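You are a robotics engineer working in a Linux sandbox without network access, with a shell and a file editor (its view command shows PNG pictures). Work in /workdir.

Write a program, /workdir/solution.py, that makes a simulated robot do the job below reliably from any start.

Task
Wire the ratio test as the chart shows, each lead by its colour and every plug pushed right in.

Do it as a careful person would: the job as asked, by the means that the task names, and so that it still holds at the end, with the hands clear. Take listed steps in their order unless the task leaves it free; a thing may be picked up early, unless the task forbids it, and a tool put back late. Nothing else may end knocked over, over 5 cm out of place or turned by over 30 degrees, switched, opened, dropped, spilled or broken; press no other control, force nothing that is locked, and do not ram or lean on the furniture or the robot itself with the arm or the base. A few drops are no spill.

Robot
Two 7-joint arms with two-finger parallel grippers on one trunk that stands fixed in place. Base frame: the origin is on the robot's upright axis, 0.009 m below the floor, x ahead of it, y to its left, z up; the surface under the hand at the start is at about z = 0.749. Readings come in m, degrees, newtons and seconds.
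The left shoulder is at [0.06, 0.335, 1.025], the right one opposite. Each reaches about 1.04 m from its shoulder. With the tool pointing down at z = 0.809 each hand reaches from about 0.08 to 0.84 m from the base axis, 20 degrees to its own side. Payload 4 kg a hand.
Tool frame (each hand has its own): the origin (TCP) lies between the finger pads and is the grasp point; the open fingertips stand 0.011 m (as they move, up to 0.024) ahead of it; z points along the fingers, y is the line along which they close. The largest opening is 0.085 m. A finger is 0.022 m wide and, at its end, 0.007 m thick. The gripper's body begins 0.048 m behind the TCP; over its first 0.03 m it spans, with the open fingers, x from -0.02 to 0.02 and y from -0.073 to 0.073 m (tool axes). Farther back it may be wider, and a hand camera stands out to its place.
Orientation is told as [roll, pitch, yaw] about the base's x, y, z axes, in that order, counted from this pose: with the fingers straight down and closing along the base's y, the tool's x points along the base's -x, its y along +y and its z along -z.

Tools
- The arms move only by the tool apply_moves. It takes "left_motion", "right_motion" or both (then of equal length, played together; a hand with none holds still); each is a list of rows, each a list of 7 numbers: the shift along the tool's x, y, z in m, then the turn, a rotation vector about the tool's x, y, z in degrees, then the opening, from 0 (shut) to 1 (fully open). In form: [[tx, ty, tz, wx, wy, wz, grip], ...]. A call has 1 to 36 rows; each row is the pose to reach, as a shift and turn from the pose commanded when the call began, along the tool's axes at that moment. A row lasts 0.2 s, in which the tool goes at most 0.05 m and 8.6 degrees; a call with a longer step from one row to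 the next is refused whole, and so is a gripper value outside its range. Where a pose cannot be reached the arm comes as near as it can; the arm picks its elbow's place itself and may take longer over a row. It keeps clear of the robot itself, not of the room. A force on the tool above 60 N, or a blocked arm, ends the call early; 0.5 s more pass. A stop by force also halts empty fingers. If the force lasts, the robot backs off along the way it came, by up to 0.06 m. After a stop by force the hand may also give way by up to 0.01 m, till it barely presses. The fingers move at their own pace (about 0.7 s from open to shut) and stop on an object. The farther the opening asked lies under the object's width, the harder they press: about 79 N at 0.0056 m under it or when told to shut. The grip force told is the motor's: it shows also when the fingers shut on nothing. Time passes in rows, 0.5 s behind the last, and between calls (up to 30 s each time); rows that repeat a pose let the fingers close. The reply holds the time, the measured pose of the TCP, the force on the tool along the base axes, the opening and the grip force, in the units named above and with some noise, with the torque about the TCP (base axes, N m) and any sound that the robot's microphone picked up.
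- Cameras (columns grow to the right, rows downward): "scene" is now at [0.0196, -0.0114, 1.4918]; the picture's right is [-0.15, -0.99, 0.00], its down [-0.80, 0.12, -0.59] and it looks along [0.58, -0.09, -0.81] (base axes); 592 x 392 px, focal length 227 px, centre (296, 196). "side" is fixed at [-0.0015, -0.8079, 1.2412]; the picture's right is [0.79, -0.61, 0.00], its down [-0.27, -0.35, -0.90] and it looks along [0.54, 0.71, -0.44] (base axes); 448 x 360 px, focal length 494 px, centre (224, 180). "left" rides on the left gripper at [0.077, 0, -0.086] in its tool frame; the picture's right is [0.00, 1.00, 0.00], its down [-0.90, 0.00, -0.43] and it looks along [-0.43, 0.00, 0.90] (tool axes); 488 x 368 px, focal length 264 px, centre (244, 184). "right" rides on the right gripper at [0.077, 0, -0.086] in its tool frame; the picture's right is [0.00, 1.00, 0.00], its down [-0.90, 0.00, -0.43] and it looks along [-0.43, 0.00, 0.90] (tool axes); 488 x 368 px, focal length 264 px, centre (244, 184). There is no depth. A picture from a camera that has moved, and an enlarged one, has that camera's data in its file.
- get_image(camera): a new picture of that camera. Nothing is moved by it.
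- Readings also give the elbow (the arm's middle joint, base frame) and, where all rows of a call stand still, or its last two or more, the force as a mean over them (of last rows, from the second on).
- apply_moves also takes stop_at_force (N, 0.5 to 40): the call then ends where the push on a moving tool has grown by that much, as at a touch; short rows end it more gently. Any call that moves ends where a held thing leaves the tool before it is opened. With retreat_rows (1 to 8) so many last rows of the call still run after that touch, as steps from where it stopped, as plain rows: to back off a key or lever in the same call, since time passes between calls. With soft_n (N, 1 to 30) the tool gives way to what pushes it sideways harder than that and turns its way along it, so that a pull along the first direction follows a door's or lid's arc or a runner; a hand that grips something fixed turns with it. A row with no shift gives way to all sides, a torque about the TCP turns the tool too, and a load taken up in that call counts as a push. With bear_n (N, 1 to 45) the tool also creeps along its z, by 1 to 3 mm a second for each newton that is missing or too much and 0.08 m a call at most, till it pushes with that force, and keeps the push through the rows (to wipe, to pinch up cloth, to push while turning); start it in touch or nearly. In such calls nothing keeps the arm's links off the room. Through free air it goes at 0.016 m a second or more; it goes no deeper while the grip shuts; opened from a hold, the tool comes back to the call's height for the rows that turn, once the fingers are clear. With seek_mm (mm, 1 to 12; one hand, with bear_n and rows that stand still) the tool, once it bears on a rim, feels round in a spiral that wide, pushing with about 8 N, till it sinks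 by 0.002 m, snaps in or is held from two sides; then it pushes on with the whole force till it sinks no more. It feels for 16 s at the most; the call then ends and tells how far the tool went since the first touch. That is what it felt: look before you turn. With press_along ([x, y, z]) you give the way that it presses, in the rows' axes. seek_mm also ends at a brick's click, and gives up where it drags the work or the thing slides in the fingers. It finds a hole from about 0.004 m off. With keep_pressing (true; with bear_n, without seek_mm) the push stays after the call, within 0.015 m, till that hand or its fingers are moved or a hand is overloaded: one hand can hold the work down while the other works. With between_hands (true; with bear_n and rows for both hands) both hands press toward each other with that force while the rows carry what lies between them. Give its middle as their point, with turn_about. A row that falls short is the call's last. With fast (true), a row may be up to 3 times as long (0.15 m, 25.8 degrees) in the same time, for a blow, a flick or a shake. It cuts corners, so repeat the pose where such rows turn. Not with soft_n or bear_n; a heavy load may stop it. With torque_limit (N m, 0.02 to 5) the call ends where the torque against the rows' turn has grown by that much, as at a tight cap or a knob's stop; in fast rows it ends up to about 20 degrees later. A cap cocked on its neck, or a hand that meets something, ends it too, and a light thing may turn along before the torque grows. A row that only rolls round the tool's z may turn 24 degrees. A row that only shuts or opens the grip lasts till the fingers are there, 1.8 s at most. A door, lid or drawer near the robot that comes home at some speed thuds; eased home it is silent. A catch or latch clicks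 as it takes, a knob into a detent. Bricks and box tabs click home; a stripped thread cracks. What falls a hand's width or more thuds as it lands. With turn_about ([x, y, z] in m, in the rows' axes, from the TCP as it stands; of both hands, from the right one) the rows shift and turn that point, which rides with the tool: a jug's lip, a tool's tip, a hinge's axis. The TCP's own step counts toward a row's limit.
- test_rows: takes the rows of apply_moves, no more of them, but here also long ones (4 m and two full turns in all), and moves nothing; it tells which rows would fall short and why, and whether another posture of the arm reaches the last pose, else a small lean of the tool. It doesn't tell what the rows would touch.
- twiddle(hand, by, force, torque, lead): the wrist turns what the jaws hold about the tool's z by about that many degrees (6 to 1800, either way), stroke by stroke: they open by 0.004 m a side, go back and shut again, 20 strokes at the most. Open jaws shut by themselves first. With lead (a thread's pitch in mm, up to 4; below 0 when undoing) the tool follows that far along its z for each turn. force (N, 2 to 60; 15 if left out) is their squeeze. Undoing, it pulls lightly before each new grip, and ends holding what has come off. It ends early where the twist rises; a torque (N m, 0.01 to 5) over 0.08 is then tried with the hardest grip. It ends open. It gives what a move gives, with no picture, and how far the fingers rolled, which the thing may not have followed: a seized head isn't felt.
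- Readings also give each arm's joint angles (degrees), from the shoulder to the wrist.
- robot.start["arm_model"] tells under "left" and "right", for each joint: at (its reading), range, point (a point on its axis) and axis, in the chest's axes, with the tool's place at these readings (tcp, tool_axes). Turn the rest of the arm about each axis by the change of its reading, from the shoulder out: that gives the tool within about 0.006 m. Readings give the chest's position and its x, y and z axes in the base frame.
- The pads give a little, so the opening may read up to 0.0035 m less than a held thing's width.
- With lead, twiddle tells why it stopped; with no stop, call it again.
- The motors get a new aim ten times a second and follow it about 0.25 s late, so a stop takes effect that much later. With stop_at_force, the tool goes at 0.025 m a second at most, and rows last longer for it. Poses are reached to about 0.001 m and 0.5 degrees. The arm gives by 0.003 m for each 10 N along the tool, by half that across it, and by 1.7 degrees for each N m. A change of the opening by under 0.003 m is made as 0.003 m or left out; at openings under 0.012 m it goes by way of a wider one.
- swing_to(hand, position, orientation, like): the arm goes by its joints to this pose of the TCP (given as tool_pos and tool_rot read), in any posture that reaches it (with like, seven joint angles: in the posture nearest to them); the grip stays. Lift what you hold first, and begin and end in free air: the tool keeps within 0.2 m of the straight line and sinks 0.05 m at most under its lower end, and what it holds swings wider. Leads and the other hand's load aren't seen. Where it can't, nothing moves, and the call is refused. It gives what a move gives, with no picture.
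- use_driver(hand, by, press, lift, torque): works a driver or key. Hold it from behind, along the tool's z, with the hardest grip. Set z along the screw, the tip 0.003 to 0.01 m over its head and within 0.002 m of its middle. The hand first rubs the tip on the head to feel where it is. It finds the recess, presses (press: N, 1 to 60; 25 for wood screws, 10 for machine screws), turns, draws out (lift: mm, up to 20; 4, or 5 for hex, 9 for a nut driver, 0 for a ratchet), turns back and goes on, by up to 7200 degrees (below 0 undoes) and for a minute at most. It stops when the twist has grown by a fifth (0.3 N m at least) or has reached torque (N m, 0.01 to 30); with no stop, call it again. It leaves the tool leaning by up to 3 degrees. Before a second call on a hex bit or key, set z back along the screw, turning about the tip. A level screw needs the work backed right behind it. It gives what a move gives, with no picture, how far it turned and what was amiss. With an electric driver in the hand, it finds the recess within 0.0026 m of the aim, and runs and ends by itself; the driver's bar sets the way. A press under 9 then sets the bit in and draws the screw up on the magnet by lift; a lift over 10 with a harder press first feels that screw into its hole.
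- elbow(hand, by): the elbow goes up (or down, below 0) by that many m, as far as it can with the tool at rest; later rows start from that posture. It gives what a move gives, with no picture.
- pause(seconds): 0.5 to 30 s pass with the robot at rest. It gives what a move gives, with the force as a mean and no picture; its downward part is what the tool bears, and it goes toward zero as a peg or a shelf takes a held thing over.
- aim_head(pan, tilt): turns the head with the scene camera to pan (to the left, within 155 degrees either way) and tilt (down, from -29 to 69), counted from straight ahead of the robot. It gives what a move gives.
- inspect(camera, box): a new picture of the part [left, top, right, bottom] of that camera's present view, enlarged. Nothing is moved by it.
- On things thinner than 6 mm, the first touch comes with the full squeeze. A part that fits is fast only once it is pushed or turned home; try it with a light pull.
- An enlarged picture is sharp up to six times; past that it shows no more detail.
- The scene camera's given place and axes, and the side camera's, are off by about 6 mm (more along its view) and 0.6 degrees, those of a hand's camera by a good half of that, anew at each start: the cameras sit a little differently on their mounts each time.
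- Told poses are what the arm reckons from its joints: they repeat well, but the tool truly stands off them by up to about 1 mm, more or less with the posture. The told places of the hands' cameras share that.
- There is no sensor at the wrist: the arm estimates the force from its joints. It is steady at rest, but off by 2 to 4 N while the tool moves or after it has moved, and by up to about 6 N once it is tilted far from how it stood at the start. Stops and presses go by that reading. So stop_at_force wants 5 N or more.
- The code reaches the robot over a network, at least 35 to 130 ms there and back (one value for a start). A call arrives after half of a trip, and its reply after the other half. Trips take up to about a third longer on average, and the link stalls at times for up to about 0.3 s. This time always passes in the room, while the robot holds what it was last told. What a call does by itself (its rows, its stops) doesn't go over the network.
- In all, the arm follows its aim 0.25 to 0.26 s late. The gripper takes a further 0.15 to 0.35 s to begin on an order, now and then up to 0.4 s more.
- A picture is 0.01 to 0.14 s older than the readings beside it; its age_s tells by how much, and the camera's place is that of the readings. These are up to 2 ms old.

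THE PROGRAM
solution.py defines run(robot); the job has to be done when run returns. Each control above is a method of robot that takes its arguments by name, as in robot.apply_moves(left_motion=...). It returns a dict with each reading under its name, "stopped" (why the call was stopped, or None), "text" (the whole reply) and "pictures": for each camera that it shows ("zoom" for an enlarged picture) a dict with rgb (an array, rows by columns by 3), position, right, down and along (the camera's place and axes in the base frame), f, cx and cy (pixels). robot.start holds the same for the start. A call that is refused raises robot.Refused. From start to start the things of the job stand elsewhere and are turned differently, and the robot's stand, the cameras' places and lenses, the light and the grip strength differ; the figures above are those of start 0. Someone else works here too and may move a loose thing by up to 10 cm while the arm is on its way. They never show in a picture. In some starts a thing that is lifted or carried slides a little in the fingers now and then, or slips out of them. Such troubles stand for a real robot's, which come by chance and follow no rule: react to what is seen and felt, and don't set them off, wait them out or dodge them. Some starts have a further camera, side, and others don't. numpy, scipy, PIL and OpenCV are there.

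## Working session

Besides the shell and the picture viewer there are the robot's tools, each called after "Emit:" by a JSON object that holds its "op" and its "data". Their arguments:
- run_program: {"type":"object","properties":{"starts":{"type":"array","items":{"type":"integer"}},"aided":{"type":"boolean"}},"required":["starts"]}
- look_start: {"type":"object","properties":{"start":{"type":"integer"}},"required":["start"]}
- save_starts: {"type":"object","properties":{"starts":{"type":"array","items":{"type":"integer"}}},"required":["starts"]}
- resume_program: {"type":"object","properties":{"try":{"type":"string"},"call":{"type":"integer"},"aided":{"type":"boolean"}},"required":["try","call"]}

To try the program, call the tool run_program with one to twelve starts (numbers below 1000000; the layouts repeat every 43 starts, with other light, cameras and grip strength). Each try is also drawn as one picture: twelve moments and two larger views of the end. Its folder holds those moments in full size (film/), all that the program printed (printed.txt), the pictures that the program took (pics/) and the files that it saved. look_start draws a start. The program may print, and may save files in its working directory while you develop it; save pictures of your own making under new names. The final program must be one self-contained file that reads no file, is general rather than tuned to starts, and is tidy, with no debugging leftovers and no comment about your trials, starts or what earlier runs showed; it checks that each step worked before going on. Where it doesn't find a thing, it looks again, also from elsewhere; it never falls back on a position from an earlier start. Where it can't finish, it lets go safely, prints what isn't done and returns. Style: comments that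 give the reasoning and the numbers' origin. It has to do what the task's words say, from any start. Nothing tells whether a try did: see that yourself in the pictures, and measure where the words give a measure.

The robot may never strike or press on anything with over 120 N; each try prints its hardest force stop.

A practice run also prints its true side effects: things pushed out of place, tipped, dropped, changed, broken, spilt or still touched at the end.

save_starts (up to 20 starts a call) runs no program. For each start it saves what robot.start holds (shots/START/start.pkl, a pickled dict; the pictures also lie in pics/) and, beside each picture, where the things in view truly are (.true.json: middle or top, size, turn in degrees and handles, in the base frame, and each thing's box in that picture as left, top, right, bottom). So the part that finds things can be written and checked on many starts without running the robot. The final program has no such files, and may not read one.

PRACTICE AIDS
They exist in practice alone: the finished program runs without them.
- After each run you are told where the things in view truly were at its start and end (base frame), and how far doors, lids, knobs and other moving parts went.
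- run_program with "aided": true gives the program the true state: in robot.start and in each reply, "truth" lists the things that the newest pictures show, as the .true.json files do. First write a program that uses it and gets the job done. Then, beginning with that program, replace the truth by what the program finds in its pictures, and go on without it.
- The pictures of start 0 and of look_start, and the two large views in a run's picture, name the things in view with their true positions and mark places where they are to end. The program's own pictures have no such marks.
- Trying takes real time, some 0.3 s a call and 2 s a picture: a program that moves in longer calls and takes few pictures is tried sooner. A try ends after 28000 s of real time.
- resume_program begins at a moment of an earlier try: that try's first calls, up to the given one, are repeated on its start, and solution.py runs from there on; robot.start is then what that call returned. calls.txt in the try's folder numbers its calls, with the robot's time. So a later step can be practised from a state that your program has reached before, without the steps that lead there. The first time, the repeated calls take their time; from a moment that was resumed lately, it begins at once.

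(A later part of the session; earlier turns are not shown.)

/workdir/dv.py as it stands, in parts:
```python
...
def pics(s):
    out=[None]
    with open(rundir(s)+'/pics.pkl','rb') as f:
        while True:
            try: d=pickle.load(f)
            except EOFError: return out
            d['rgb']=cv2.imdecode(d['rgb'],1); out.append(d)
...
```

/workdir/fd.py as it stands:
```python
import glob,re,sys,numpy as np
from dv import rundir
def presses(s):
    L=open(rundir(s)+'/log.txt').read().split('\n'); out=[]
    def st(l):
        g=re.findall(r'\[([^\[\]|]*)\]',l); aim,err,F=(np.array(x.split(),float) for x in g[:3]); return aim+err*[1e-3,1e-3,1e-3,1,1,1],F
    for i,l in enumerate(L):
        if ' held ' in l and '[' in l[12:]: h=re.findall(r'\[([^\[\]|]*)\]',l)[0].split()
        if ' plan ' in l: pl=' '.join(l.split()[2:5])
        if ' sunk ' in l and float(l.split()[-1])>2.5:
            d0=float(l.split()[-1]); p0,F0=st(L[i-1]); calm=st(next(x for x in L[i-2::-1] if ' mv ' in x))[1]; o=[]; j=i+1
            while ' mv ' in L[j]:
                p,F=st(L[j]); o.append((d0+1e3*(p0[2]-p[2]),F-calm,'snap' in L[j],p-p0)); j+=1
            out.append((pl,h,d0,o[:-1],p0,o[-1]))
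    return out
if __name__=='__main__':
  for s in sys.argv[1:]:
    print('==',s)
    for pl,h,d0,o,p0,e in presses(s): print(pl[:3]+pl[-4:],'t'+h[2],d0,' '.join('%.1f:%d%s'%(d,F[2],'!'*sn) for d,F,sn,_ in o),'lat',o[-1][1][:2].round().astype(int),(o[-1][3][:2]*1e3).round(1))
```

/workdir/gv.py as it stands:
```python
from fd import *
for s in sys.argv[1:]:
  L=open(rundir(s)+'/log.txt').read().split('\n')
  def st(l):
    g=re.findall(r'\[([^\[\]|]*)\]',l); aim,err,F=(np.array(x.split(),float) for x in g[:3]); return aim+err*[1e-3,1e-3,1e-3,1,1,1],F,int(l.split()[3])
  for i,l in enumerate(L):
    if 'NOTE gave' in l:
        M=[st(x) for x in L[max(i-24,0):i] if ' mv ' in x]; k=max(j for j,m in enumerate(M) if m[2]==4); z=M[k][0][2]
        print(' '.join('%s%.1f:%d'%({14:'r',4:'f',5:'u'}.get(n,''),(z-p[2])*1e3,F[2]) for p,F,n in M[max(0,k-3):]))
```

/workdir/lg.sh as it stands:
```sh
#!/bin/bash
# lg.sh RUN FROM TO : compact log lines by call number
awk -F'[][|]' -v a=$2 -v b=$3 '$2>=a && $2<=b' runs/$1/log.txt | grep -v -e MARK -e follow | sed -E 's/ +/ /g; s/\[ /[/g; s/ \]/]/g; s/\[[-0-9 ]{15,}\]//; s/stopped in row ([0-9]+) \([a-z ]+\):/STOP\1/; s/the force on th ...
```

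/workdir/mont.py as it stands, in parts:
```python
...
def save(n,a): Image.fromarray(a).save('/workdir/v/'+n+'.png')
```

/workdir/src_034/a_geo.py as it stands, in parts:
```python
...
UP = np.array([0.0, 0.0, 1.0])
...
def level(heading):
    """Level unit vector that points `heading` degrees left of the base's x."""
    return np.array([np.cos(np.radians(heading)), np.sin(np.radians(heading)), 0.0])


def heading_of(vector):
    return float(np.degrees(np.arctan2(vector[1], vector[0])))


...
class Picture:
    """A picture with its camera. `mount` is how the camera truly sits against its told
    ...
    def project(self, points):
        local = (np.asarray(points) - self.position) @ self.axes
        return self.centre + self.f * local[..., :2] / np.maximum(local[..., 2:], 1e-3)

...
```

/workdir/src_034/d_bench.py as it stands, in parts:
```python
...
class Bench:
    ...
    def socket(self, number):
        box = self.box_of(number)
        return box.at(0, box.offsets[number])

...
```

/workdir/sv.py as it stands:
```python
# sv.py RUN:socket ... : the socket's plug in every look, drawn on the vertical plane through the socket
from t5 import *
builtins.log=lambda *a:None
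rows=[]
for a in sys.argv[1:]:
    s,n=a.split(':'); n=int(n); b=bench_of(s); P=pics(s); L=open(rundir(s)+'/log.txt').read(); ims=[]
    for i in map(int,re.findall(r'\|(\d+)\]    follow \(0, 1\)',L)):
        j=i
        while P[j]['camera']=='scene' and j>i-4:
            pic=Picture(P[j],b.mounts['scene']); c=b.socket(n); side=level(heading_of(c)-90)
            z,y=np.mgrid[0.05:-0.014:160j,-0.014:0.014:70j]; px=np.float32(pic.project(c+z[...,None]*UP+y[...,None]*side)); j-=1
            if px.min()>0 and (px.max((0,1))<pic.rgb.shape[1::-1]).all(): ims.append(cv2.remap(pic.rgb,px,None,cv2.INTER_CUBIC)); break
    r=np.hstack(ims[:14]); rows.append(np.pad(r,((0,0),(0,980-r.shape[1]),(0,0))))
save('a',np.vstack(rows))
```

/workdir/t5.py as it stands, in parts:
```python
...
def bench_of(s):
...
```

```bash
cd /workdir; grep -h "NOTE gave" runs/034_*/log.txt | awk '{print $4}' | sort -n | tr '\n' ' '; echo; python3 sm.py 034_start43 034_start51 034_start52 034_start53 034_start54 034_start55 034_start56 034_start58 | grep -e "==" -e twist -e " P[lr] " | sed -E 's/ h\[[^]]*\]//g; s/ n\[[^]]*\]//; s/ @\S+//g' | cut -c1-170; python3 gv.py 034_start51 | tail -3;  python3 sv.py 034_start51:7 034_start51:6
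```

```text
-0.1 -0.1 -0.0 -0.0 -0.0 -0.0 -0.0 -0.0 -0.0 -0.0 -0.0 0.0 0.0 0.0 0.0 0.0 0.0 0.0 0.0 0.0 0.0 0.0 0.0 0.0 0.0 0.1 0.1 0.1 0.1 0.1 0.1 0.1 0.1 0.1 0.1 0.1 0.1 0.1 0.1 0.1 0.1 0.1 0.1 0.1 0.1 0.1 0.1 0.1 0.1 0.1 0.1 0.1 0.1 0.1 0.1 0.1 0.1 0.1 0.1 0.1 0.1 0.1 0.1 0.1 0.1 0.1 0.1 0.1 0.1 0.2 0.2 0.2 0.2 0.2 0.2 0.2 0.2 0.2 0.2 0.2 0.2 0.2 0.2 0.2 0.2 0.2 0.2 0.2 0.3 0.3 0.3 0.4 0.4 0.4 1.3 2.1 
== 034_start43 21
12 832|109 white 5 Pr 0.0 [-6 75.] gave 0.2
13 861|113 white 6 Pr 0.5 [-28 75.] gave 0.1
14 890|117 blue 7 Pr 0.6 [-28 58.] !!the fingers don't get round 
15 907|121 white 6 Pl 0.7 [-40 75.] !!the fingers don't get round 
16 934|125 white 6 Pl 0.7 [-40 75.] gave 0.2
17 971|129 white 5 Pr 0.1 [-6 58.] !!the fingers don't get round 
18 990|133 white 5 Pr 0.1 [-6 75.] gave 0.2
19 1019|137 blue 9 Pl 0.7 [-57 75.] gave 0.1
20 1060|141 yellow 8 Pr 0.7 [-45 75.] !!the fingers don't get round 
== 034_start51 13
11 765|100 blue 7 Pl 0.6 [-34 75.] gave -0.0
12 800|104 white 6 Pl 0.5 [-34 75.] gave 0.1
== 034_start52 10
4 347|53 white 5 l 1.6 [0.54 0.09] [282 -15 8.] -13 1 0.66 t-0.7/117 sunk 5.5 home 17.0! gave 2.1 twist holds
== 034_start53 12
11 786|100 black 3 Pl 0.2 [-11 58.] gave -0.0
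== 034_start54 13
10 740|95 yellow 4 Pl 0.2 [-6 75.] !!the fingers don't get round 
11 763|99 yellow 4 Pr 0.3 [6 75.] gave 0.2
12 794|103 white 5 Pr 0.0 [6 75.] gave 0.2
== 034_start55 14
13 844|109 blue 7 Pr 0.1 [17 58.] gave 0.1
== 034_start56 16
12 872|132 white 6 Pr 0.2 [-30 75.] gave 0.1
13 900|136 red 2 Pl 0.0 [-19 75.] gave 0.0
14 932|140 black 3 Pl 0.0 [-19 75.] gave 0.1
15 965|144 white 6 Pr 0.3 [-18 58.] gave -0.0
== 034_start58 11
10 678|95 blue 7 Pr 0.0 [-6 75.] gave -0.1
0.6:35 u1.0:-3 f0.0:-2 f0.0:-1 0.6:5 0.3:15 0.8:23 0.2:31 u0.2:-1
f-221.9:-1 0.6:-2 f0.0:-2 -0.5:3 -0.1:9 -0.6:17 -0.0:23 -0.4:26 u0.1:-1
f-221.8:-1 0.1:-2 f0.0:-1 -0.4:5 -0.8:10 -0.4:16 -0.9:21 -0.3:28 u0.1:0
```

View /workdir/v/a.png

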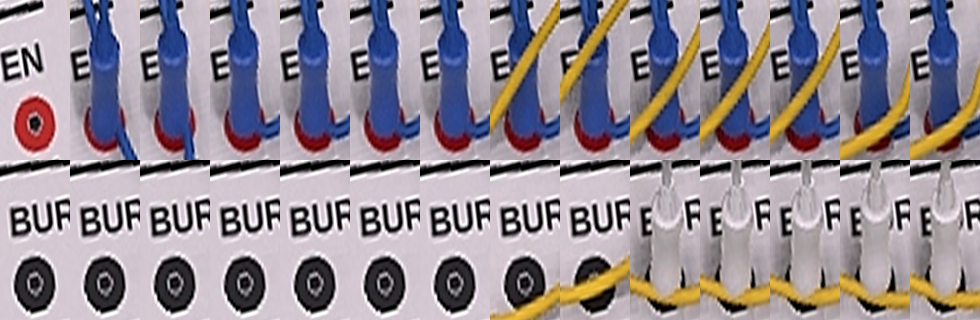

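```bash
cd /workdir && ./lg.sh 034_start51 772 790 120 | grep mv | sed -E 's/\[[0-9|]+\] mv . //' ; grep -E "follow \(6|rise [67]" runs/034_start51/log.txt | tail -12 | sed -E 's/ +/ /g' | tr '\n' ';'; python3 fd.py 034_start51 | head -2 | cut -c1-200; python3 - <<'E'
from t5 import *
s='034_start51'; b=bench_of(s); P=pics(s); ims=[]
for i in (25,100,104,108):
    c=(b.socket(6)+b.socket(7))/2; side=level(heading_of(c)-90); z,y=np.mgrid[0.13:-0.13:390j,-0.08:0.08:240j]
    for j in range(i,i-4,-1):
        pic=Picture(P[j],b.mounts['scene']); px=np.float32(pic.project(c+z[...,None]*UP+y[...,None]*side)); ok=(px.min(-1)>0)&(px<pic.rgb.shape[1::-1]).all(-1)
        if j==i: im=np.zeros((390,240,3),np.uint8)
        im[ok]=cv2.remap(pic.rgb,px,None,cv2.INTER_CUBIC,borderMode=1)[ok]
    ims.append(im)
save('a',np.hstack(ims))
E
```

```text
17 [0.492 -0.192 0.827 -33.756 75. 0.] err [0.3 -0.8 0.5 0.3 0.2 0.2] F [-4.9 2.9 -2.2] 0.0205  1130.8
4 [0.492 -0.193 0.828 -33.42 75.201 0.153] err [0.1 0.4 0.1 0. 0. 0.] F [-3.4 2.8 -2.6] 0.0129  1132.8
2 [0.493 -0.193 0.824 -33.42 75.201 0.153] err [-0.4 0.1 4.6 0. 0.2 -0.1] F [-5.3 4.9 3.1] 0.0129  1133.8
2 [0.493 -0.192 0.819 -33.427 75.001 0.206] err [-0.3 -0.2 9.2 0.1 0.7 -0.1] F [-7.3 7.1 9.8] 0.0129  113
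2 [0.492 -0.192 0.815 -33.538 74.502 0.285] err [0.3 -1.1 13.7 0. 1.2 -0.2] F [-8.5 7. 17.] 0.0129  1135.
2 [0.491 -0.191 0.81 -33.448 74.002 0.364] err [0.9 -1.7 18.1 0.2 1.8 -0.4] F [-8.2 7.3 23.1] 0.0129  113
2 [0.491 -0.19 0.806 -33.574 73.403 0.566] err [1.7 -2.9 22.5 0.1 2.1 -0.5] F [-8.2 7.8 26.4] 0.0129  113
5 [0.492 -0.193 0.828 -33.506 75.5 0.05] err [-0.1 0. 0. -0. 0.1 0.1] F [-2.5 2.1 -1.4] 0.0129  1139.4
4 [0.492 -0.193 0.828 -33.525 75.601 0.199] err [-0.1 -0. 0. -0.1 0. 0.] F [-3.3 2.6 -2.2] 0.0198  1141.2
7 [0.476 -0.182 0.873 -33.625 75.601 0.199] err [-0.1 0.2 0.5 0.1 -0.1 0.] F [-2.1 2.7 -3.2] 0.0198  1143
[704|93] follow (6, 7) 0.69 0.69 [0. 0. 0.] 0.0;[765|100] follow (6, 7) 0.69 0.69 [0. 0. 0.] 0.0;[765|100] rise 7 2.2 0.82;[765|100] rise 6 0.0 0.99;[800|104] follow (6, 7) 0.68 0.68 [0. 0. 0.] 0.0;[800|104] rise 7 0.0 1.0;[800|104] rise 6 3.0 0.6;[833|108] follow (6, 7) 0.67 0.67 [0. 0. 0.] 0.0;[833|108] rise 7 0.0 0.98;[833|108] rise 6 0.0 1.0;[833|108] rise 7 0.0 0.98;[833|108] rise 6 0.0 1.0;== 034_start51
blu 7 l t-2.2 5.7 6.5:4 9.5:6 11.2:10 11.3:16 13.2:20 13.6:23 15.8:24 15.3:29 17.4:33! 16.9:38 lat [-2  5] [ 1.9 -0.8]
```

View /workdir/v/a.png

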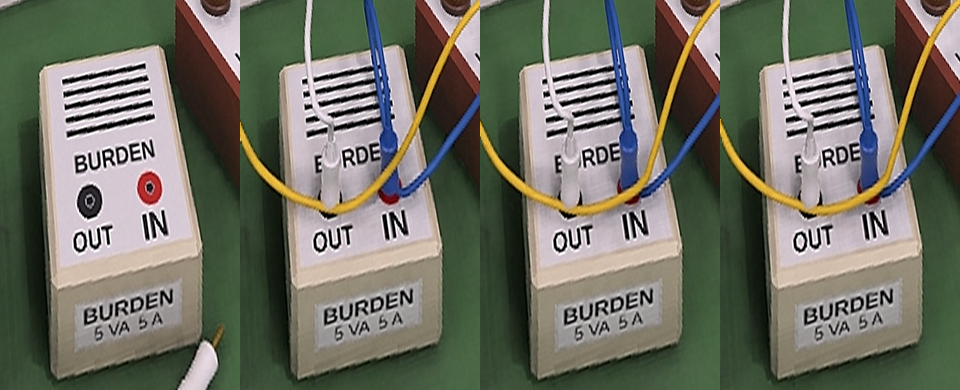

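```bash
cd /workdir && wc -l src/*.py && cat src/f_job.py
```

```text
   143 src/a_geo.py
   169 src/b_leads.py
   391 src/c_arm.py
   344 src/d_bench.py
   205 src/e_grip.py
   695 src/f_job.py
    53 src/z_dev.py
  2000 total
from e_grip import *  #DEV

WIRING = {RED: (0, 2), BLACK: (1, 3), YELLOW: (4, 8), BLUE: (7, 9), WHITE: (5, 6)}
TETHER = 0.27  # how far from a seated plug the shortest lead's other plug can lie, with slack
CAREFUL = 0.075  # the longest swing with a lead in the hand: a box that it drags stays near its place
# Tries at a socket, in degrees from straight back: which way it is swept first, and where the pin feels the panel.
SWEEPS = ((None, 0), (0, 180), (-90, 180), (90, 180), (180, 0), (30, 180), (150, 30), (-150, -30))
STEPS = 50     # five for each plug; one or two are usual


class Step(NamedTuple):
    """Something that could be done next with `piece`. The `action` is to "plug" it into socket
    `number`, to "hoist" its whole lead free before that, to "pull" its lead away from the place
    `stuck`, to "rake" it away from a box, or to "fetch" it down from one."""
    cost: float
    action: str
    piece: Piece
    grip: Grip = None
    number: int = None
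    stuck: np.ndarray = None


class Plan(NamedTuple):
    """How a step is done: by which hand, beginning in which posture, and with which pose and
    posture over the socket. A hand that doesn't get there lays the plug down for the other."""
    cost: float
    step: Step
    hand: Hand
    start: np.ndarray
    over: np.ndarray = None
    posture: np.ndarray = None


class Entry(NamedTuple):
    """A way to push a plug into a socket: the hand, its pose and posture over the socket, its
    turn from head-on, and the sockets whose plugs would be in its way."""
    hand: Hand
    over: np.ndarray
    posture: np.ndarray
    strain: float
    turn: float
    blockers: set


class Job:
    def __init__(self, robot):
        self.robot = robot
        self.hands = [Hand(robot, "left"), Hand(robot, "right")]
        self.bench = Bench(robot, self.hands)
        self.entries = {}  # a socket's place: all ways into it
        self.sure = {}  # socket number: whether the plug in it was heard to go home and felt to stay
        self.tried = []  # pieces that were gone for without a plug going home
        self.pressed = []  # sockets that were gone back to

    def free_sockets(self, colour):
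        return [number for number in WIRING[colour] if number not in self.bench.seated]

    def anchors(self, colour):
        return [self.bench.socket(number) for number in WIRING[colour] if number in self.bench.seated]

    # ---- what to do next

    def doubt(self, piece):
        """What speaks against going for this piece: that it hardly looks like one (plugs score
        over 0.6, other things less), or that it was gone for in vain."""
        near = 0.015 if piece.is_plug else 0.035
        again = sum(other.colour == piece.colour and length(other.place - piece.place) < near for other in self.tried)
        return 50 * short(0.6, piece.score) + 5 * again

    def grip_for(self, piece):
        return best_grip(piece, self.bench.map, self.bench.sheet, self.bench, 0.005, self.in_reach)

    def lies_on_top(self, plugs):
        """Whether the cord shows unbroken from one plug to the other."""
        parts = ndimage.label(self.bench.map == plugs[0].colour, np.ones((3, 3)))[0]
        cells = [self.bench.sheet.cells(plug.place).round().astype(int) for plug in plugs]
        one, other = (set(parts[row - 4:row + 5, column - 4:column + 5].ravel()) for row, column in cells)
        return bool(one & other - {0})

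    def steps_for(self, colour):
        """What could be done next for this lead."""
        bench, free = self.bench, self.free_sockets(colour)
        plugs = find_plugs(bench.map, bench.sheet, colour, bench.top)
        log(COLOURS[colour], [(p.place[:2].round(3).tolist(), round(p.heading), round(p.score, 2)) for p in plugs[:3]])  #LOG
        plugs = sorted(sorted(plugs, key=self.doubt)[:len(free)], key=lambda plug: -plug.place @ level(bench.heading + 90))
        grips = [self.grip_for(plug) for plug in plugs]
        sound = [grip is not None and self.doubt(plug) < 9 for plug, grip in zip(plugs, grips)]
        steps = []
        for (k, plug), (j, number) in itertools.product(enumerate(plugs), enumerate(free)):
            if grips[k] is None:
                continue
            # A lead that is twisted round another one would end up linked with it, and a dragged
            # plug lands under others. So unless the lead lies on top and its other plug can stay
            # where it is, the first plug is lifted till all of the lead hangs free.
            hoist = len(free) == 2 and not (
                len(plugs) == 2 and sound[1 - k] and self.lies_on_top(plugs)
                and length((bench.socket(number) - plugs[1 - k].place)[:2])
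                < max(TETHER, length(plugs[0].place - plugs[1].place) - 0.11))
            steps.append(Step(grips[k].cost + self.doubt(plug) + 7 * hoist + (j != k) + 50 * self.shuts_out(number),
                              "hoist" if hoist else "plug", plug, grips[k], number))
        if not any(sound):
            steps += self.pulls_for(colour, plugs)
            for end in bench.hanging_ends(colour):
                grip = fetch_for(end, bench, self.in_reach)
                if grip is not None:
                    steps.append(Step(10 + self.doubt(end) + grip.cost, "fetch", end, grip, stuck=end.place))
        delay = self.delay(colour)
        return [step._replace(cost=step.cost + delay) for step in steps]

    def pulls_for(self, colour, plugs):
        """Where no plug of a lead can be seen or taken, one is pulled out by the cord, or raked out."""
        bench, anchors = self.bench, self.anchors(colour)
        # Only what lies before the sockets: cords that show farther back arch high over the boxes.
        before = (bench.sheet.points() - bench.middle) @ level(bench.heading) < 0.03
        cords = find_cords(bench.map, bench.sheet, colour, bench.top & before)
        plugs = [plug for plug in plugs if plug.score > 0.5]
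        if not cords + plugs:
            return []
        start = (anchors or [np.mean([piece.place for piece in cords + plugs], axis=0)])[0]
        stuck = max(plugs or cords, key=lambda end: length(end.place - start)).place
        steps = []
        for piece in cords + plugs:
            # Near its seated plug a cord is still on its way down.
            cost = (self.doubt(piece) + 20 * abs(length(piece.place - stuck) - 0.04)
                    + sum(150 * short(0.12, length(piece.place - anchor)) for anchor in anchors))
            grip, rake = None if piece.is_plug else self.grip_for(piece), rake_for(piece, bench, self.in_reach)
            if grip is not None:
                steps.append(Step(5 + cost + grip.cost, "pull", piece, grip, stuck=stuck))
            if rake is not None:
                steps.append(Step(7 + cost + rake.cost, "rake", piece, rake))
        return steps

    def covered(self, colour):
        """How often this lead passes under loose ones, which it would lift: its cord shows in
        that many more parts than it has together with them."""
        labels = self.bench.map
        own = labels == colour
        others = np.isin(labels, [other for other in WIRING if other != colour and self.free_sockets(other)])
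        joined = ndimage.binary_dilation(own, iterations=2, mask=~others)
        apart, together = ((np.bincount(ndimage.label(mask)[0][own], minlength=1) > 100).sum()
                           for mask in (joined, joined | others))
        return max(0, apart - together)

    def delay(self, colour):
        """What speaks for leaving this lead till later."""
        failures = sum(piece.colour == colour for piece in self.tried)
        if self.anchors(colour):  # a half-wired lead lies in every other one's way
            return 2 * failures + (14 if self.covered(colour) else -22)
        # A lead that spans free sockets may sag onto them.
        first, last = sorted(WIRING[colour])
        spanned = sum(number not in self.bench.seated for number in range(first + 1, last))
        return 0.7 * failures + 1.0 * spanned

    # ---- ways of the hand

    def raised(self, pose, height):
        return np.r_[pose[:2], self.bench.z + height, pose[3:]]

    def look_pose(self, pose):
        """Where the hand's camera looks straight down on what this pose would grip;
        for fingers that point at a box's wall, 8 cm short of it."""
        if pose[4] > 0:
            return shifted(pose, -0.08 * tool_frame(pose)[1][:, 2])
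        look = self.raised(pose_at(pose[:3] - 0.025 * level(pose[3]), pose[3], 10), 0.09)
        obstacles = self.bench.obstacles()
        while gripper_gap(look, obstacles) < 0.008:
            look = shifted(look, 0.01 * UP)
        return look

    def ways_to_take(self, hand, pose):
        """The postures in which this hand can look, grip in this pose and lift."""
        return hand.arm.postures([self.look_pose(pose), pose, self.raised(pose, 0.05)])

    def in_reach(self, pose, hands=None):
        return any(any(self.ways_to_take(hand, pose)) for hand in hands or self.hands)

    def all_ways_in(self, number):
        bench = self.bench
        for turn in range(-72, 73, 8):
            home = pose_at(bench.socket(number) + SHOULDER * UP, bench.box_of(number).heading + turn, 90 + PICK_TILT)
            over, wide = shifted(home, 0.066 * UP), home + [0, 0, 0, 4 * np.sign(turn), 0, 0]
            blockers = {other for other in range(len(SOCKETS)) if turn and gripper_gap(wide, bench.plug_shell(other)) < 0.002}
            if turn == 0 or gripper_gap(wide, np.vstack([box.shell() for box in bench.instruments])) > 0.002:
                for hand in self.hands:
                    for strain, posture, _ in hand.arm.postures([over, home], 1.0):
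                        yield Entry(hand, over, posture, strain, turn, blockers)

    def ways_in(self, number):
        """The ways that are left into this socket; the awkward ones only if there is no other."""
        place = tuple(self.bench.socket(number))
        if place not in self.entries:
            self.entries[place] = list(self.all_ways_in(number))
        ways = [way for way in self.entries[place] if way.blockers.isdisjoint(self.bench.seated)]
        return [way for way in ways if way.strain < EASY] or ways

    def shuts_out(self, number):
        """Whether a plug in this socket would block every way into another one."""
        others = (self.ways_in(other) for other in range(len(SOCKETS)) if other not in (number, *self.bench.seated))
        return any(ways and all(number in way.blockers for way in ways) for ways in others)

    def takers(self, number):
        """The hands that could put a plug into this socket."""
        ways = [] if number is None else self.ways_in(number)
        return [hand for hand in self.hands if any(way.hand is hand for way in ways)] or self.hands

    def in_front(self, pose):
        """The nearest place from which the hand can go sideways without running into the leads
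        that are in: at this height their loops stand out 8 cm at most before the sockets."""
        ahead = level(self.bench.heading)
        lane = min(box.origin @ ahead for box in self.bench.instruments) - 0.11
        return self.raised(shifted(pose, -short(pose[:3] @ ahead, lane) * ahead), 0.16)

    def plans_for(self, step):
        """Head-on is the best way into a socket: the neighbours' cords are farthest then."""
        plugging, laying = [], []
        for hand in self.hands:
            ways = [] if step.number is None else [way for way in self.ways_in(step.number) if way.hand is hand]
            for strain, start, end in self.ways_to_take(hand, step.grip.pose):
                cost = step.cost + strain ** 2 + 0.1 * length(start - hand.rest_joints)
                laying.append(Plan(cost + 3, step, hand, start))
                plugging += [Plan(cost + way.strain ** 2 + abs(way.turn) / 50 + 0.2 * length(way.posture - end),
                                  step, hand, start, way.over, way.posture) for way in ways]
        return plugging or laying

    def next_plan(self):
        """The best thing to do next, or None."""
        plans = []
        steps = [step for colour in WIRING if self.free_sockets(colour) for step in self.steps_for(colour)]
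        for step in sorted(steps, key=lambda step: step.cost)[:6]:
            plans += self.plans_for(step)
        plan = min(plans, key=lambda plan: plan.cost, default=None)
        if plan: step = plan.step; log("  plan", COLOURS[step.piece.colour], step.number, {"hoist": "H", "rake": "R", "fetch": "F"}.get(step.action, "") + plan.hand.side[0], round(step.cost, 1), step.grip.pose[[0, 1]].round(2), step.grip.pose[3:].round(), plan.over is not None and round(plan.over[3]))  #LOG
        return plan

    # ---- taking and laying down

    def approach(self, plan):
        """Brings the hand down to where it looks at the piece, from above the leads' arches."""
        look = self.look_pose(plan.step.grip.pose)
        plan.hand.glide([self.raised(look, 0.24), look], plan.start)
        return look

    def pick(self, plan):
        """Looks at the piece from close by, feels down beside it and shuts the fingers on it.
        Returns it as found and the grip."""
        bench, hand, piece, pose = self.bench, plan.hand, plan.step.piece, plan.step.grip.pose
        look = self.approach(plan)
        hand.opening = opening_for(piece)
        hand.go(look)
        sheet = Sheet(piece.place, pose[3], 0.14, 0.14, 0.0005)
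        labels = bench.labels([hand.camera.take()], sheet)
        labels[bench.sheet.sample(bench.top, sheet.points()) < 0.5] = UNSEEN
        dump("near", labels)  #LOG
        close = np.linalg.norm(sheet.points() - piece.place, axis=-1) < 0.03
        found = (find_plugs if piece.is_plug else find_cords)(labels, sheet, piece.colour, close)
        # What hangs in the air shows in another place from here than from the head.
        astray = distances(bench.map != piece.colour, bench.sheet)
        found = [other._replace(aloft=bench.sheet.sample(astray, [other.place])[0] > 0.004)
                 for other in found if length(other.place - piece.place) < 0.03]
        if not found:
            raise Trouble("it isn't where it seemed to lie")

        def unwound(goal):
            return np.r_[goal[:3], look[3] + wrap(goal[3] - look[3]), goal[4:]]

        def in_reach(goal):
            return abs(wrap(goal[3] - look[3])) < 90 and hand.arm.strain(hand.joints(), [look, unwound(goal)])[0] < 1.1
        options = [(other, best_grip(other, labels, sheet, bench, 0.001, in_reach)) for other in found]
        options = [(grip.cost + 3 * other.aloft + 50 * short(0.6, other.score) + 100 * length(other.place - piece.place),
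                    other, grip) for other, grip in options if grip is not None]
        if not options:
            raise Trouble("there is no room for the fingers")
< truncated lines 282-419 >
...se()[2] - self.bench.z, 5, step=0.004)
        hand.fingers(0.024)

    # ---- plugging in

    def sight_socket(self, held, number, heading, touch=None):
        """From 2 cm up, where one close picture shows both the pin and the socket under it.
        Returns the socket's place, or None, and whether the pin shows."""
        hand, socket = held.hand, self.bench.socket(number)
        hand.creep(held.upright(socket + 0.02 * UP + 0.004 * level(heading), heading))
        picture = hand.camera.zoom(held.tip() - 0.004 * hand.frame()[1][:, 0], 5.5)
        shows = held.measure(picture, touch)
        ring = find_ring(picture, socket, self.bench.scale, SOCKET_IS_RED[number])
        if ring is not None: mark(picture, [picture.project(ring)]); log("   ring off", ((ring - socket) * 1e3).round(1))  #LOG
        if ring is None or not shows: log("   NOTE", "-ring" * (ring is None) + "-pin" * (not shows))  #LOG
        return ring, shows

    def touch_panel(self, held, place, heading):
        """Sets the pin's tip down on the panel there, and lifts it again."""
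        hand = held.hand
        hand.creep(held.upright(place + 0.009 * UP, heading))
        if not hand.feel(0.024, 5):
            raise Trouble("the pin didn't find the panel")
        log("   NOTE at", round((held.tip()[2] - place[2]) * 1e3, 1))  #LOG
        touch = (*hand.frame(), place[2])
        hand.go(shifted(hand.pose(), 0.008 * UP))
        return touch

    def sweep(self, held, number, heading, way):
        """Draws the pin low over the socket, `way` degrees from straight back, to push a cord
        off it: from and to as far as the arm and the plugs that are in allow."""
        hand, socket, obstacles = held.hand, self.bench.socket(number), self.bench.obstacles()

        def end(turn):
            # Toward the back the panel is flat for 3 cm; toward the front there is free air.
            for reach in np.linspace(0.09 if abs(wrap(turn)) > 100 else 0.028, 0, 7):
                place = socket + reach * level(self.bench.box_of(number).heading + turn)
                pose = held.upright(place + 0.002 * UP, heading)
                if gripper_gap(pose, obstacles) > 0.001 and hand.arm.strain(hand.joints(), [hand.pose(), pose])[0] < 0.95:
                    break
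            return pose
        first, last = end(way + 180), end(way)
        log("   NOTE sweep", way)  #LOG
        hand.go(shifted(hand.pose(), 0.03 * UP), shifted(first, 0.045 * UP), shifted(first, 0.015 * UP), step=0.015)
        hand.send(list(between([hand.pose(), first, last], 0.005, 8)), stop_at_force=6)
        hand.go(shifted(hand.pose(), 0.035 * UP), step=0.01)

    def start_pin(self, held, ring, heading, tries):
        """Brings the pin into the socket's mouth. Returns the force reading in free air just over
        it, or None if the pin stood on something instead. The mouth takes a pin that is 1.5 mm
        off, and between the pads the tip can only be off along the fingers."""
        hand = held.hand
        for offset in (0, 0.0025, -0.0025, 0.005, -0.005)[:tries]:
            over = ring + 0.003 * UP + offset * level(heading)
            for _ in range(4):
                if length(held.tip() - over) > 0.002 or length((held.tip() - over)[:2]) > 0.0004:
                    hand.go(held.upright(over, heading), step=0.005)
            calm = hand.told("ft_force")
            hand.feel(0.016, 7, step=0.0015)
            log("   sunk", round((ring[2] - held.tip()[2]) * 1e3, 1))  #LOG
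            if ring[2] - held.tip()[2] > 0.0025:
                return calm
            hand.go(shifted(hand.pose(), 0.004 * UP))
        return None

    def was_home(self, hand, mouth):
        """Shuts the open fingers on a plug that has snapped in and pushes; tells whether it
        gave no more than the pads and the readings do (0.8 mm)."""
        calm, hand.snapped = hand.told("ft_force"), True
        hand.take_plug()
        top = hand.pose()[2]
        hand.press(calm, mouth)
        log("   NOTE gave", round((top - hand.pose()[2]) * 1e3, 1))  #LOG
        return top - hand.pose()[2] < 0.0013

    def unplug(self, hand, mouth):
        """Twists the held plug out; tells whether it came. A box lifts from 12 N on, so a plug
        that holds against 8 N is pushed back."""
        calm = hand.told("ft_force")
        holds = hand.send([hand.pose() + [0, 0, 0.001 * k, 6 * np.sin(k), 0, 0] for k in range(1, 36)], stop_at_force=8)
        log("   NOTE twist", "holds" if holds else "out")  #LOG
        if holds:
            hand.press(calm, mouth)
        return not holds

    def push_home(self, held, ring, heading, calm):
        """Pushes the started plug in till it snaps, lets go and feels whether it has stayed there:
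        a cord that is pinched under its body pushes it up again. Tells whether it is home."""
        hand, held.hand.snapped = held.hand, False
        hand.press(calm, ring)
        if not hand.snapped:  # The plug stands in the socket by itself: take it anew, deeper between the pads.
            hand.fingers(0.02)
            hand.creep(pose_at(ring + 0.005 * level(heading) + 0.024 * UP, heading, 90 + PICK_TILT))
            held.state = np.array([0.0, -0.005, 0.0])
            hand.take_plug()
            hand.bear(calm, ring)
        log("   home", round((ring[2] - held.tip()[2]) * 1e3, 1), hand.snapped)  #LOG
        if not hand.snapped:
            return False
        hand.fingers(0.02)
        spy("open", hand)  #LOG
        return self.was_home(hand, ring)

    def plug_in(self, held, number, heading, sweeps=SWEEPS):
        """The camera tells the tip's line of sight but hardly how far along it the tip is, so
        the tip first touches the panel beside the socket's disc. After that, one picture gives
        the step from tip to socket, whatever the camera's errors. Whatever goes wrong here is
        most likely a cord in the way, so the socket is swept between tries. Tells whether the
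        plug is surely home; else it sticks, or has risen for the fourth time."""
        pushes = 0
        for way, side in sweeps:
            if way is not None:
                self.sweep(held, number, heading, way)
            first, showed = self.sight_socket(held, number, heading)
            if first is not None and not showed:
                held.assume_tipped()
            touch = self.touch_panel(held, self.bench.socket(number) + 0.012 * level(heading + side), heading)
            ring, shows = self.sight_socket(held, number, heading, touch)
            ring = first if ring is None else ring
            if ring is not None:
                calm = self.start_pin(held, ring, heading, 3 if shows else 5)
                if calm is not None:
                    home, pushes = self.push_home(held, ring, heading, calm), pushes + 1
                    if home or pushes == 4 or not self.unplug(held.hand, ring):
                        return home
        raise Trouble("the plug doesn't go into its socket")

    def ways_back(self, number):
        """Ways to take hold of the plug in this socket again: (cost, hand, the poses by which
        it comes down before the plug and goes in, its posture at the first)."""
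        bench, obstacles = self.bench, self.bench.obstacles(but=number)
        for turn, tilt in itertools.product(range(-36, 37, 12), (58, 75)):
            heading = bench.box_of(number).heading + turn
            pose = pose_at(bench.socket(number) + 0.002 * level(heading) + 0.021 * UP, heading, tilt)
            back = shifted(pose, -0.025 * tool_frame(pose)[1][:, 2])
            way = [shifted(back, 0.04 * UP), back, pose]
            if gripper_gap(pose, obstacles, 0.02) > 0.002:
                for hand in self.hands:
                    for strain, posture, _ in hand.arm.postures(way, 1.0):
                        yield 2 * strain ** 2 + abs(turn) / 50 + (75 - tilt) / 200, hand, way, posture

    def press_again(self, number, hand, way, posture):
        """Goes back to a plug and pushes it. If it had risen, it is plugged in anew."""
        bench, front, socket = self.bench, self.in_front(way[0]), self.bench.socket(number)
        hand.fingers(0.02)
        hand.glide([self.raised(front, 0.28), front, way[0]], posture, 0.13)
        hand.send(list(between([hand.pose(), *way[1:]], 0.004, 8)), stop_at_force=7)
        if length((hand.pose() - way[-1])[:3]) > 0.004:
            raise Trouble("the fingers don't get round the plug")
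        self.sure[number] = self.was_home(hand, socket) and self.sure[number]
        del bench.portraits[number]
        _, _, z, heading, tilt, _ = hand.pose()
        if self.sure[number] or not self.unplug(hand, socket):
            return
        colour = bench.seated.pop(number)
        held = Held(hand, bench.scale, z - socket[2] - SHOULDER * bench.scale, -0.002, 90 + PICK_TILT - tilt)
        try:
            self.sure[number] = self.plug_in(held, number, heading, SWEEPS[1:])
            bench.seated[number] = colour
        except Trouble:  # It is laid down before the boxes, to be taken up like any other.
            hand.go(self.raised(hand.pose(), 0.16), front, self.raised(pose_at(front[:3], heading, 30), 0.06), step=0.015)
            hand.feel(0.06, 5, step=0.004)

    def withdraw(self, hand):
        """Lets go and goes to rest: from a socket first back and to the front, then up."""
        if hand.opening == 0:
            hand.fingers(0.02)
        pose = hand.pose()
        if pose[4] > 45:
            back = shifted(pose, -0.02 * tool_frame(pose)[1][:, 2])
            hand.send(list(between([pose, back, shifted(back, 0.04 * UP)], 0.01, 8)))
            hand.park(self.in_front(back), self.raised(self.in_front(back), 0.28), stride=0.13)
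        else:
            hand.send(list(between([pose, shifted(pose, 0.06 * UP)], 0.02, 8)))
            hand.park(self.raised(pose, 0.26), stride=0.13)

    def carry_out(self, plan):
        bench, hand, step = self.bench, plan.hand, plan.step
        self.tried.append(step.piece)
        if step.action == "rake":
            return self.rake(plan)
        if step.action == "fetch":
            return self.fetch(plan)
        piece, grip = self.pick(plan)
        depth = bite(grip.pose, piece, bench.z)
        # A wider grip than the plug's has caught something else as well.
        if plan.over is None or depth < FIRM or abs(grip.pose[4] - PICK_TILT) > 5 or hand.width() > 0.0138:
            self.lay_down(plan, piece, grip.pose)
            return
        lifted, high, front = self.raised(grip.pose, 0.05), self.in_front(grip.pose), self.in_front(plan.over)
        hand.go(lifted, step=0.02)
        posture = hand.joints()
        try:
            hand.glide([high, *(self.hoist(plan, high) if step.action == "hoist" else []), front, plan.over], plan.posture, CAREFUL)
            held = Held(hand, bench.scale, -grip.slide, 0.0085 - depth)
            self.sure[step.number] = self.plug_in(held, step.number, plan.over[3])
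        except (Trouble, self.robot.Refused):
            import sys; log("   NOTE", sys.exc_info()[1])  #LOG
            if hand.opening == 0 and hand.width() > EMPTY:
                if length((hand.pose() - lifted)[:3]) > 0.02:
                    now = self.raised(hand.pose(), 0.16)
                    hand.glide([now, self.in_front(now), high, lifted], posture, CAREFUL)
                self.lay_down(plan, piece, grip.pose)
            return
        bench.seated[step.number] = piece.colour
        self.tried = [other for other in self.tried if other.colour != piece.colour]

    def clear_off(self, hand):
        """Brings the hand to rest; where something stops it on its way, from there again."""
        for _ in range(4):
            try:
                return self.withdraw(hand)
            except (Trouble, self.robot.Refused):
                import sys; log("TROUBLE withdraw", sys.exc_info()[1])  #LOG
                hand.fingers(0.03)  # a cord may be caught between them
        raise Trouble(f"the {hand.side} hand doesn't get clear")

    def find_instruments(self):
        """Surveys the bench; if the sockets aren't all seen or were moved meanwhile, again,
        with the head turned another way."""
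        for aim in (None, (0, 54), (15, 48), (-15, 60)):
            try:
                for hand in self.hands:
                    hand.park()
                if aim:
                    self.bench.aim(*aim)
                return self.bench.survey()
            except (Trouble, self.robot.Refused) as trouble:
                log("TROUBLE survey", trouble)  #LOG
                reason = str(trouble)
        raise Trouble(reason)

    def attempt(self, hand, action, *arguments):
        """One step of one hand. Whether it works or not, the look after it shows what is left to do."""
        try:
            action(*arguments)
        except (Trouble, self.robot.Refused):
            import sys; log("TROUBLE", sys.exc_info()[1])  #LOG
            pass
        self.clear_off(hand)
        self.bench.look()

    def wire(self):
        """One step toward the next plug."""
        plan = self.next_plan()
        if plan is None:
            self.bench.look(by_hands=True)
            plan = self.next_plan()
        if plan is None:
            raise Trouble("no loose plug or cord is in sight and in reach")
        self.attempt(plan.hand, self.carry_out, plan)

    def make_sure(self):
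        """Pushes one plug home again that may have risen, each time by another way; tells
        whether there was one."""
        for number in self.bench.doubtful():
            ways = sorted(self.ways_back(number), key=lambda way: way[0])[self.pressed.count(number):3]
            if ways:
                _, hand, way, posture = ways[0]
                log("  plan", COLOURS[self.bench.seated[number]], number, "P" + hand.side[0], round(ways[0][0], 1), way[-1][3:5].round())  #LOG
                self.pressed.append(number)
                self.attempt(hand, self.press_again, number, hand, way, posture)
                return True
        return False

    def work(self):
        self.find_instruments()
        self.bench.look()
        for _ in range(STEPS):
            if len(self.bench.seated) < len(SOCKETS):
                self.wire()
            elif not self.make_sure():
                print("steps", _, "again", self.pressed)  #LOG
                return
        raise Trouble("too many steps went wrong")


def run(robot):
    job = Job(robot)
    try:
        job.work()
    except (Trouble, robot.Refused) as trouble:
        missing = [f"{COLOURS[colour]} in {SOCKETS[number]}" for colour in WIRING for number in job.free_sockets(colour)]
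        print(f"Stopped: {trouble}. Not plugged in: {', '.join(missing) or 'nothing'}.")
    for number in {*job.bench.doubtful(), *(number for number in job.bench.seated if not job.sure[number])}:
        print(f"The plug in {SOCKETS[number]} may not be right in.")
```

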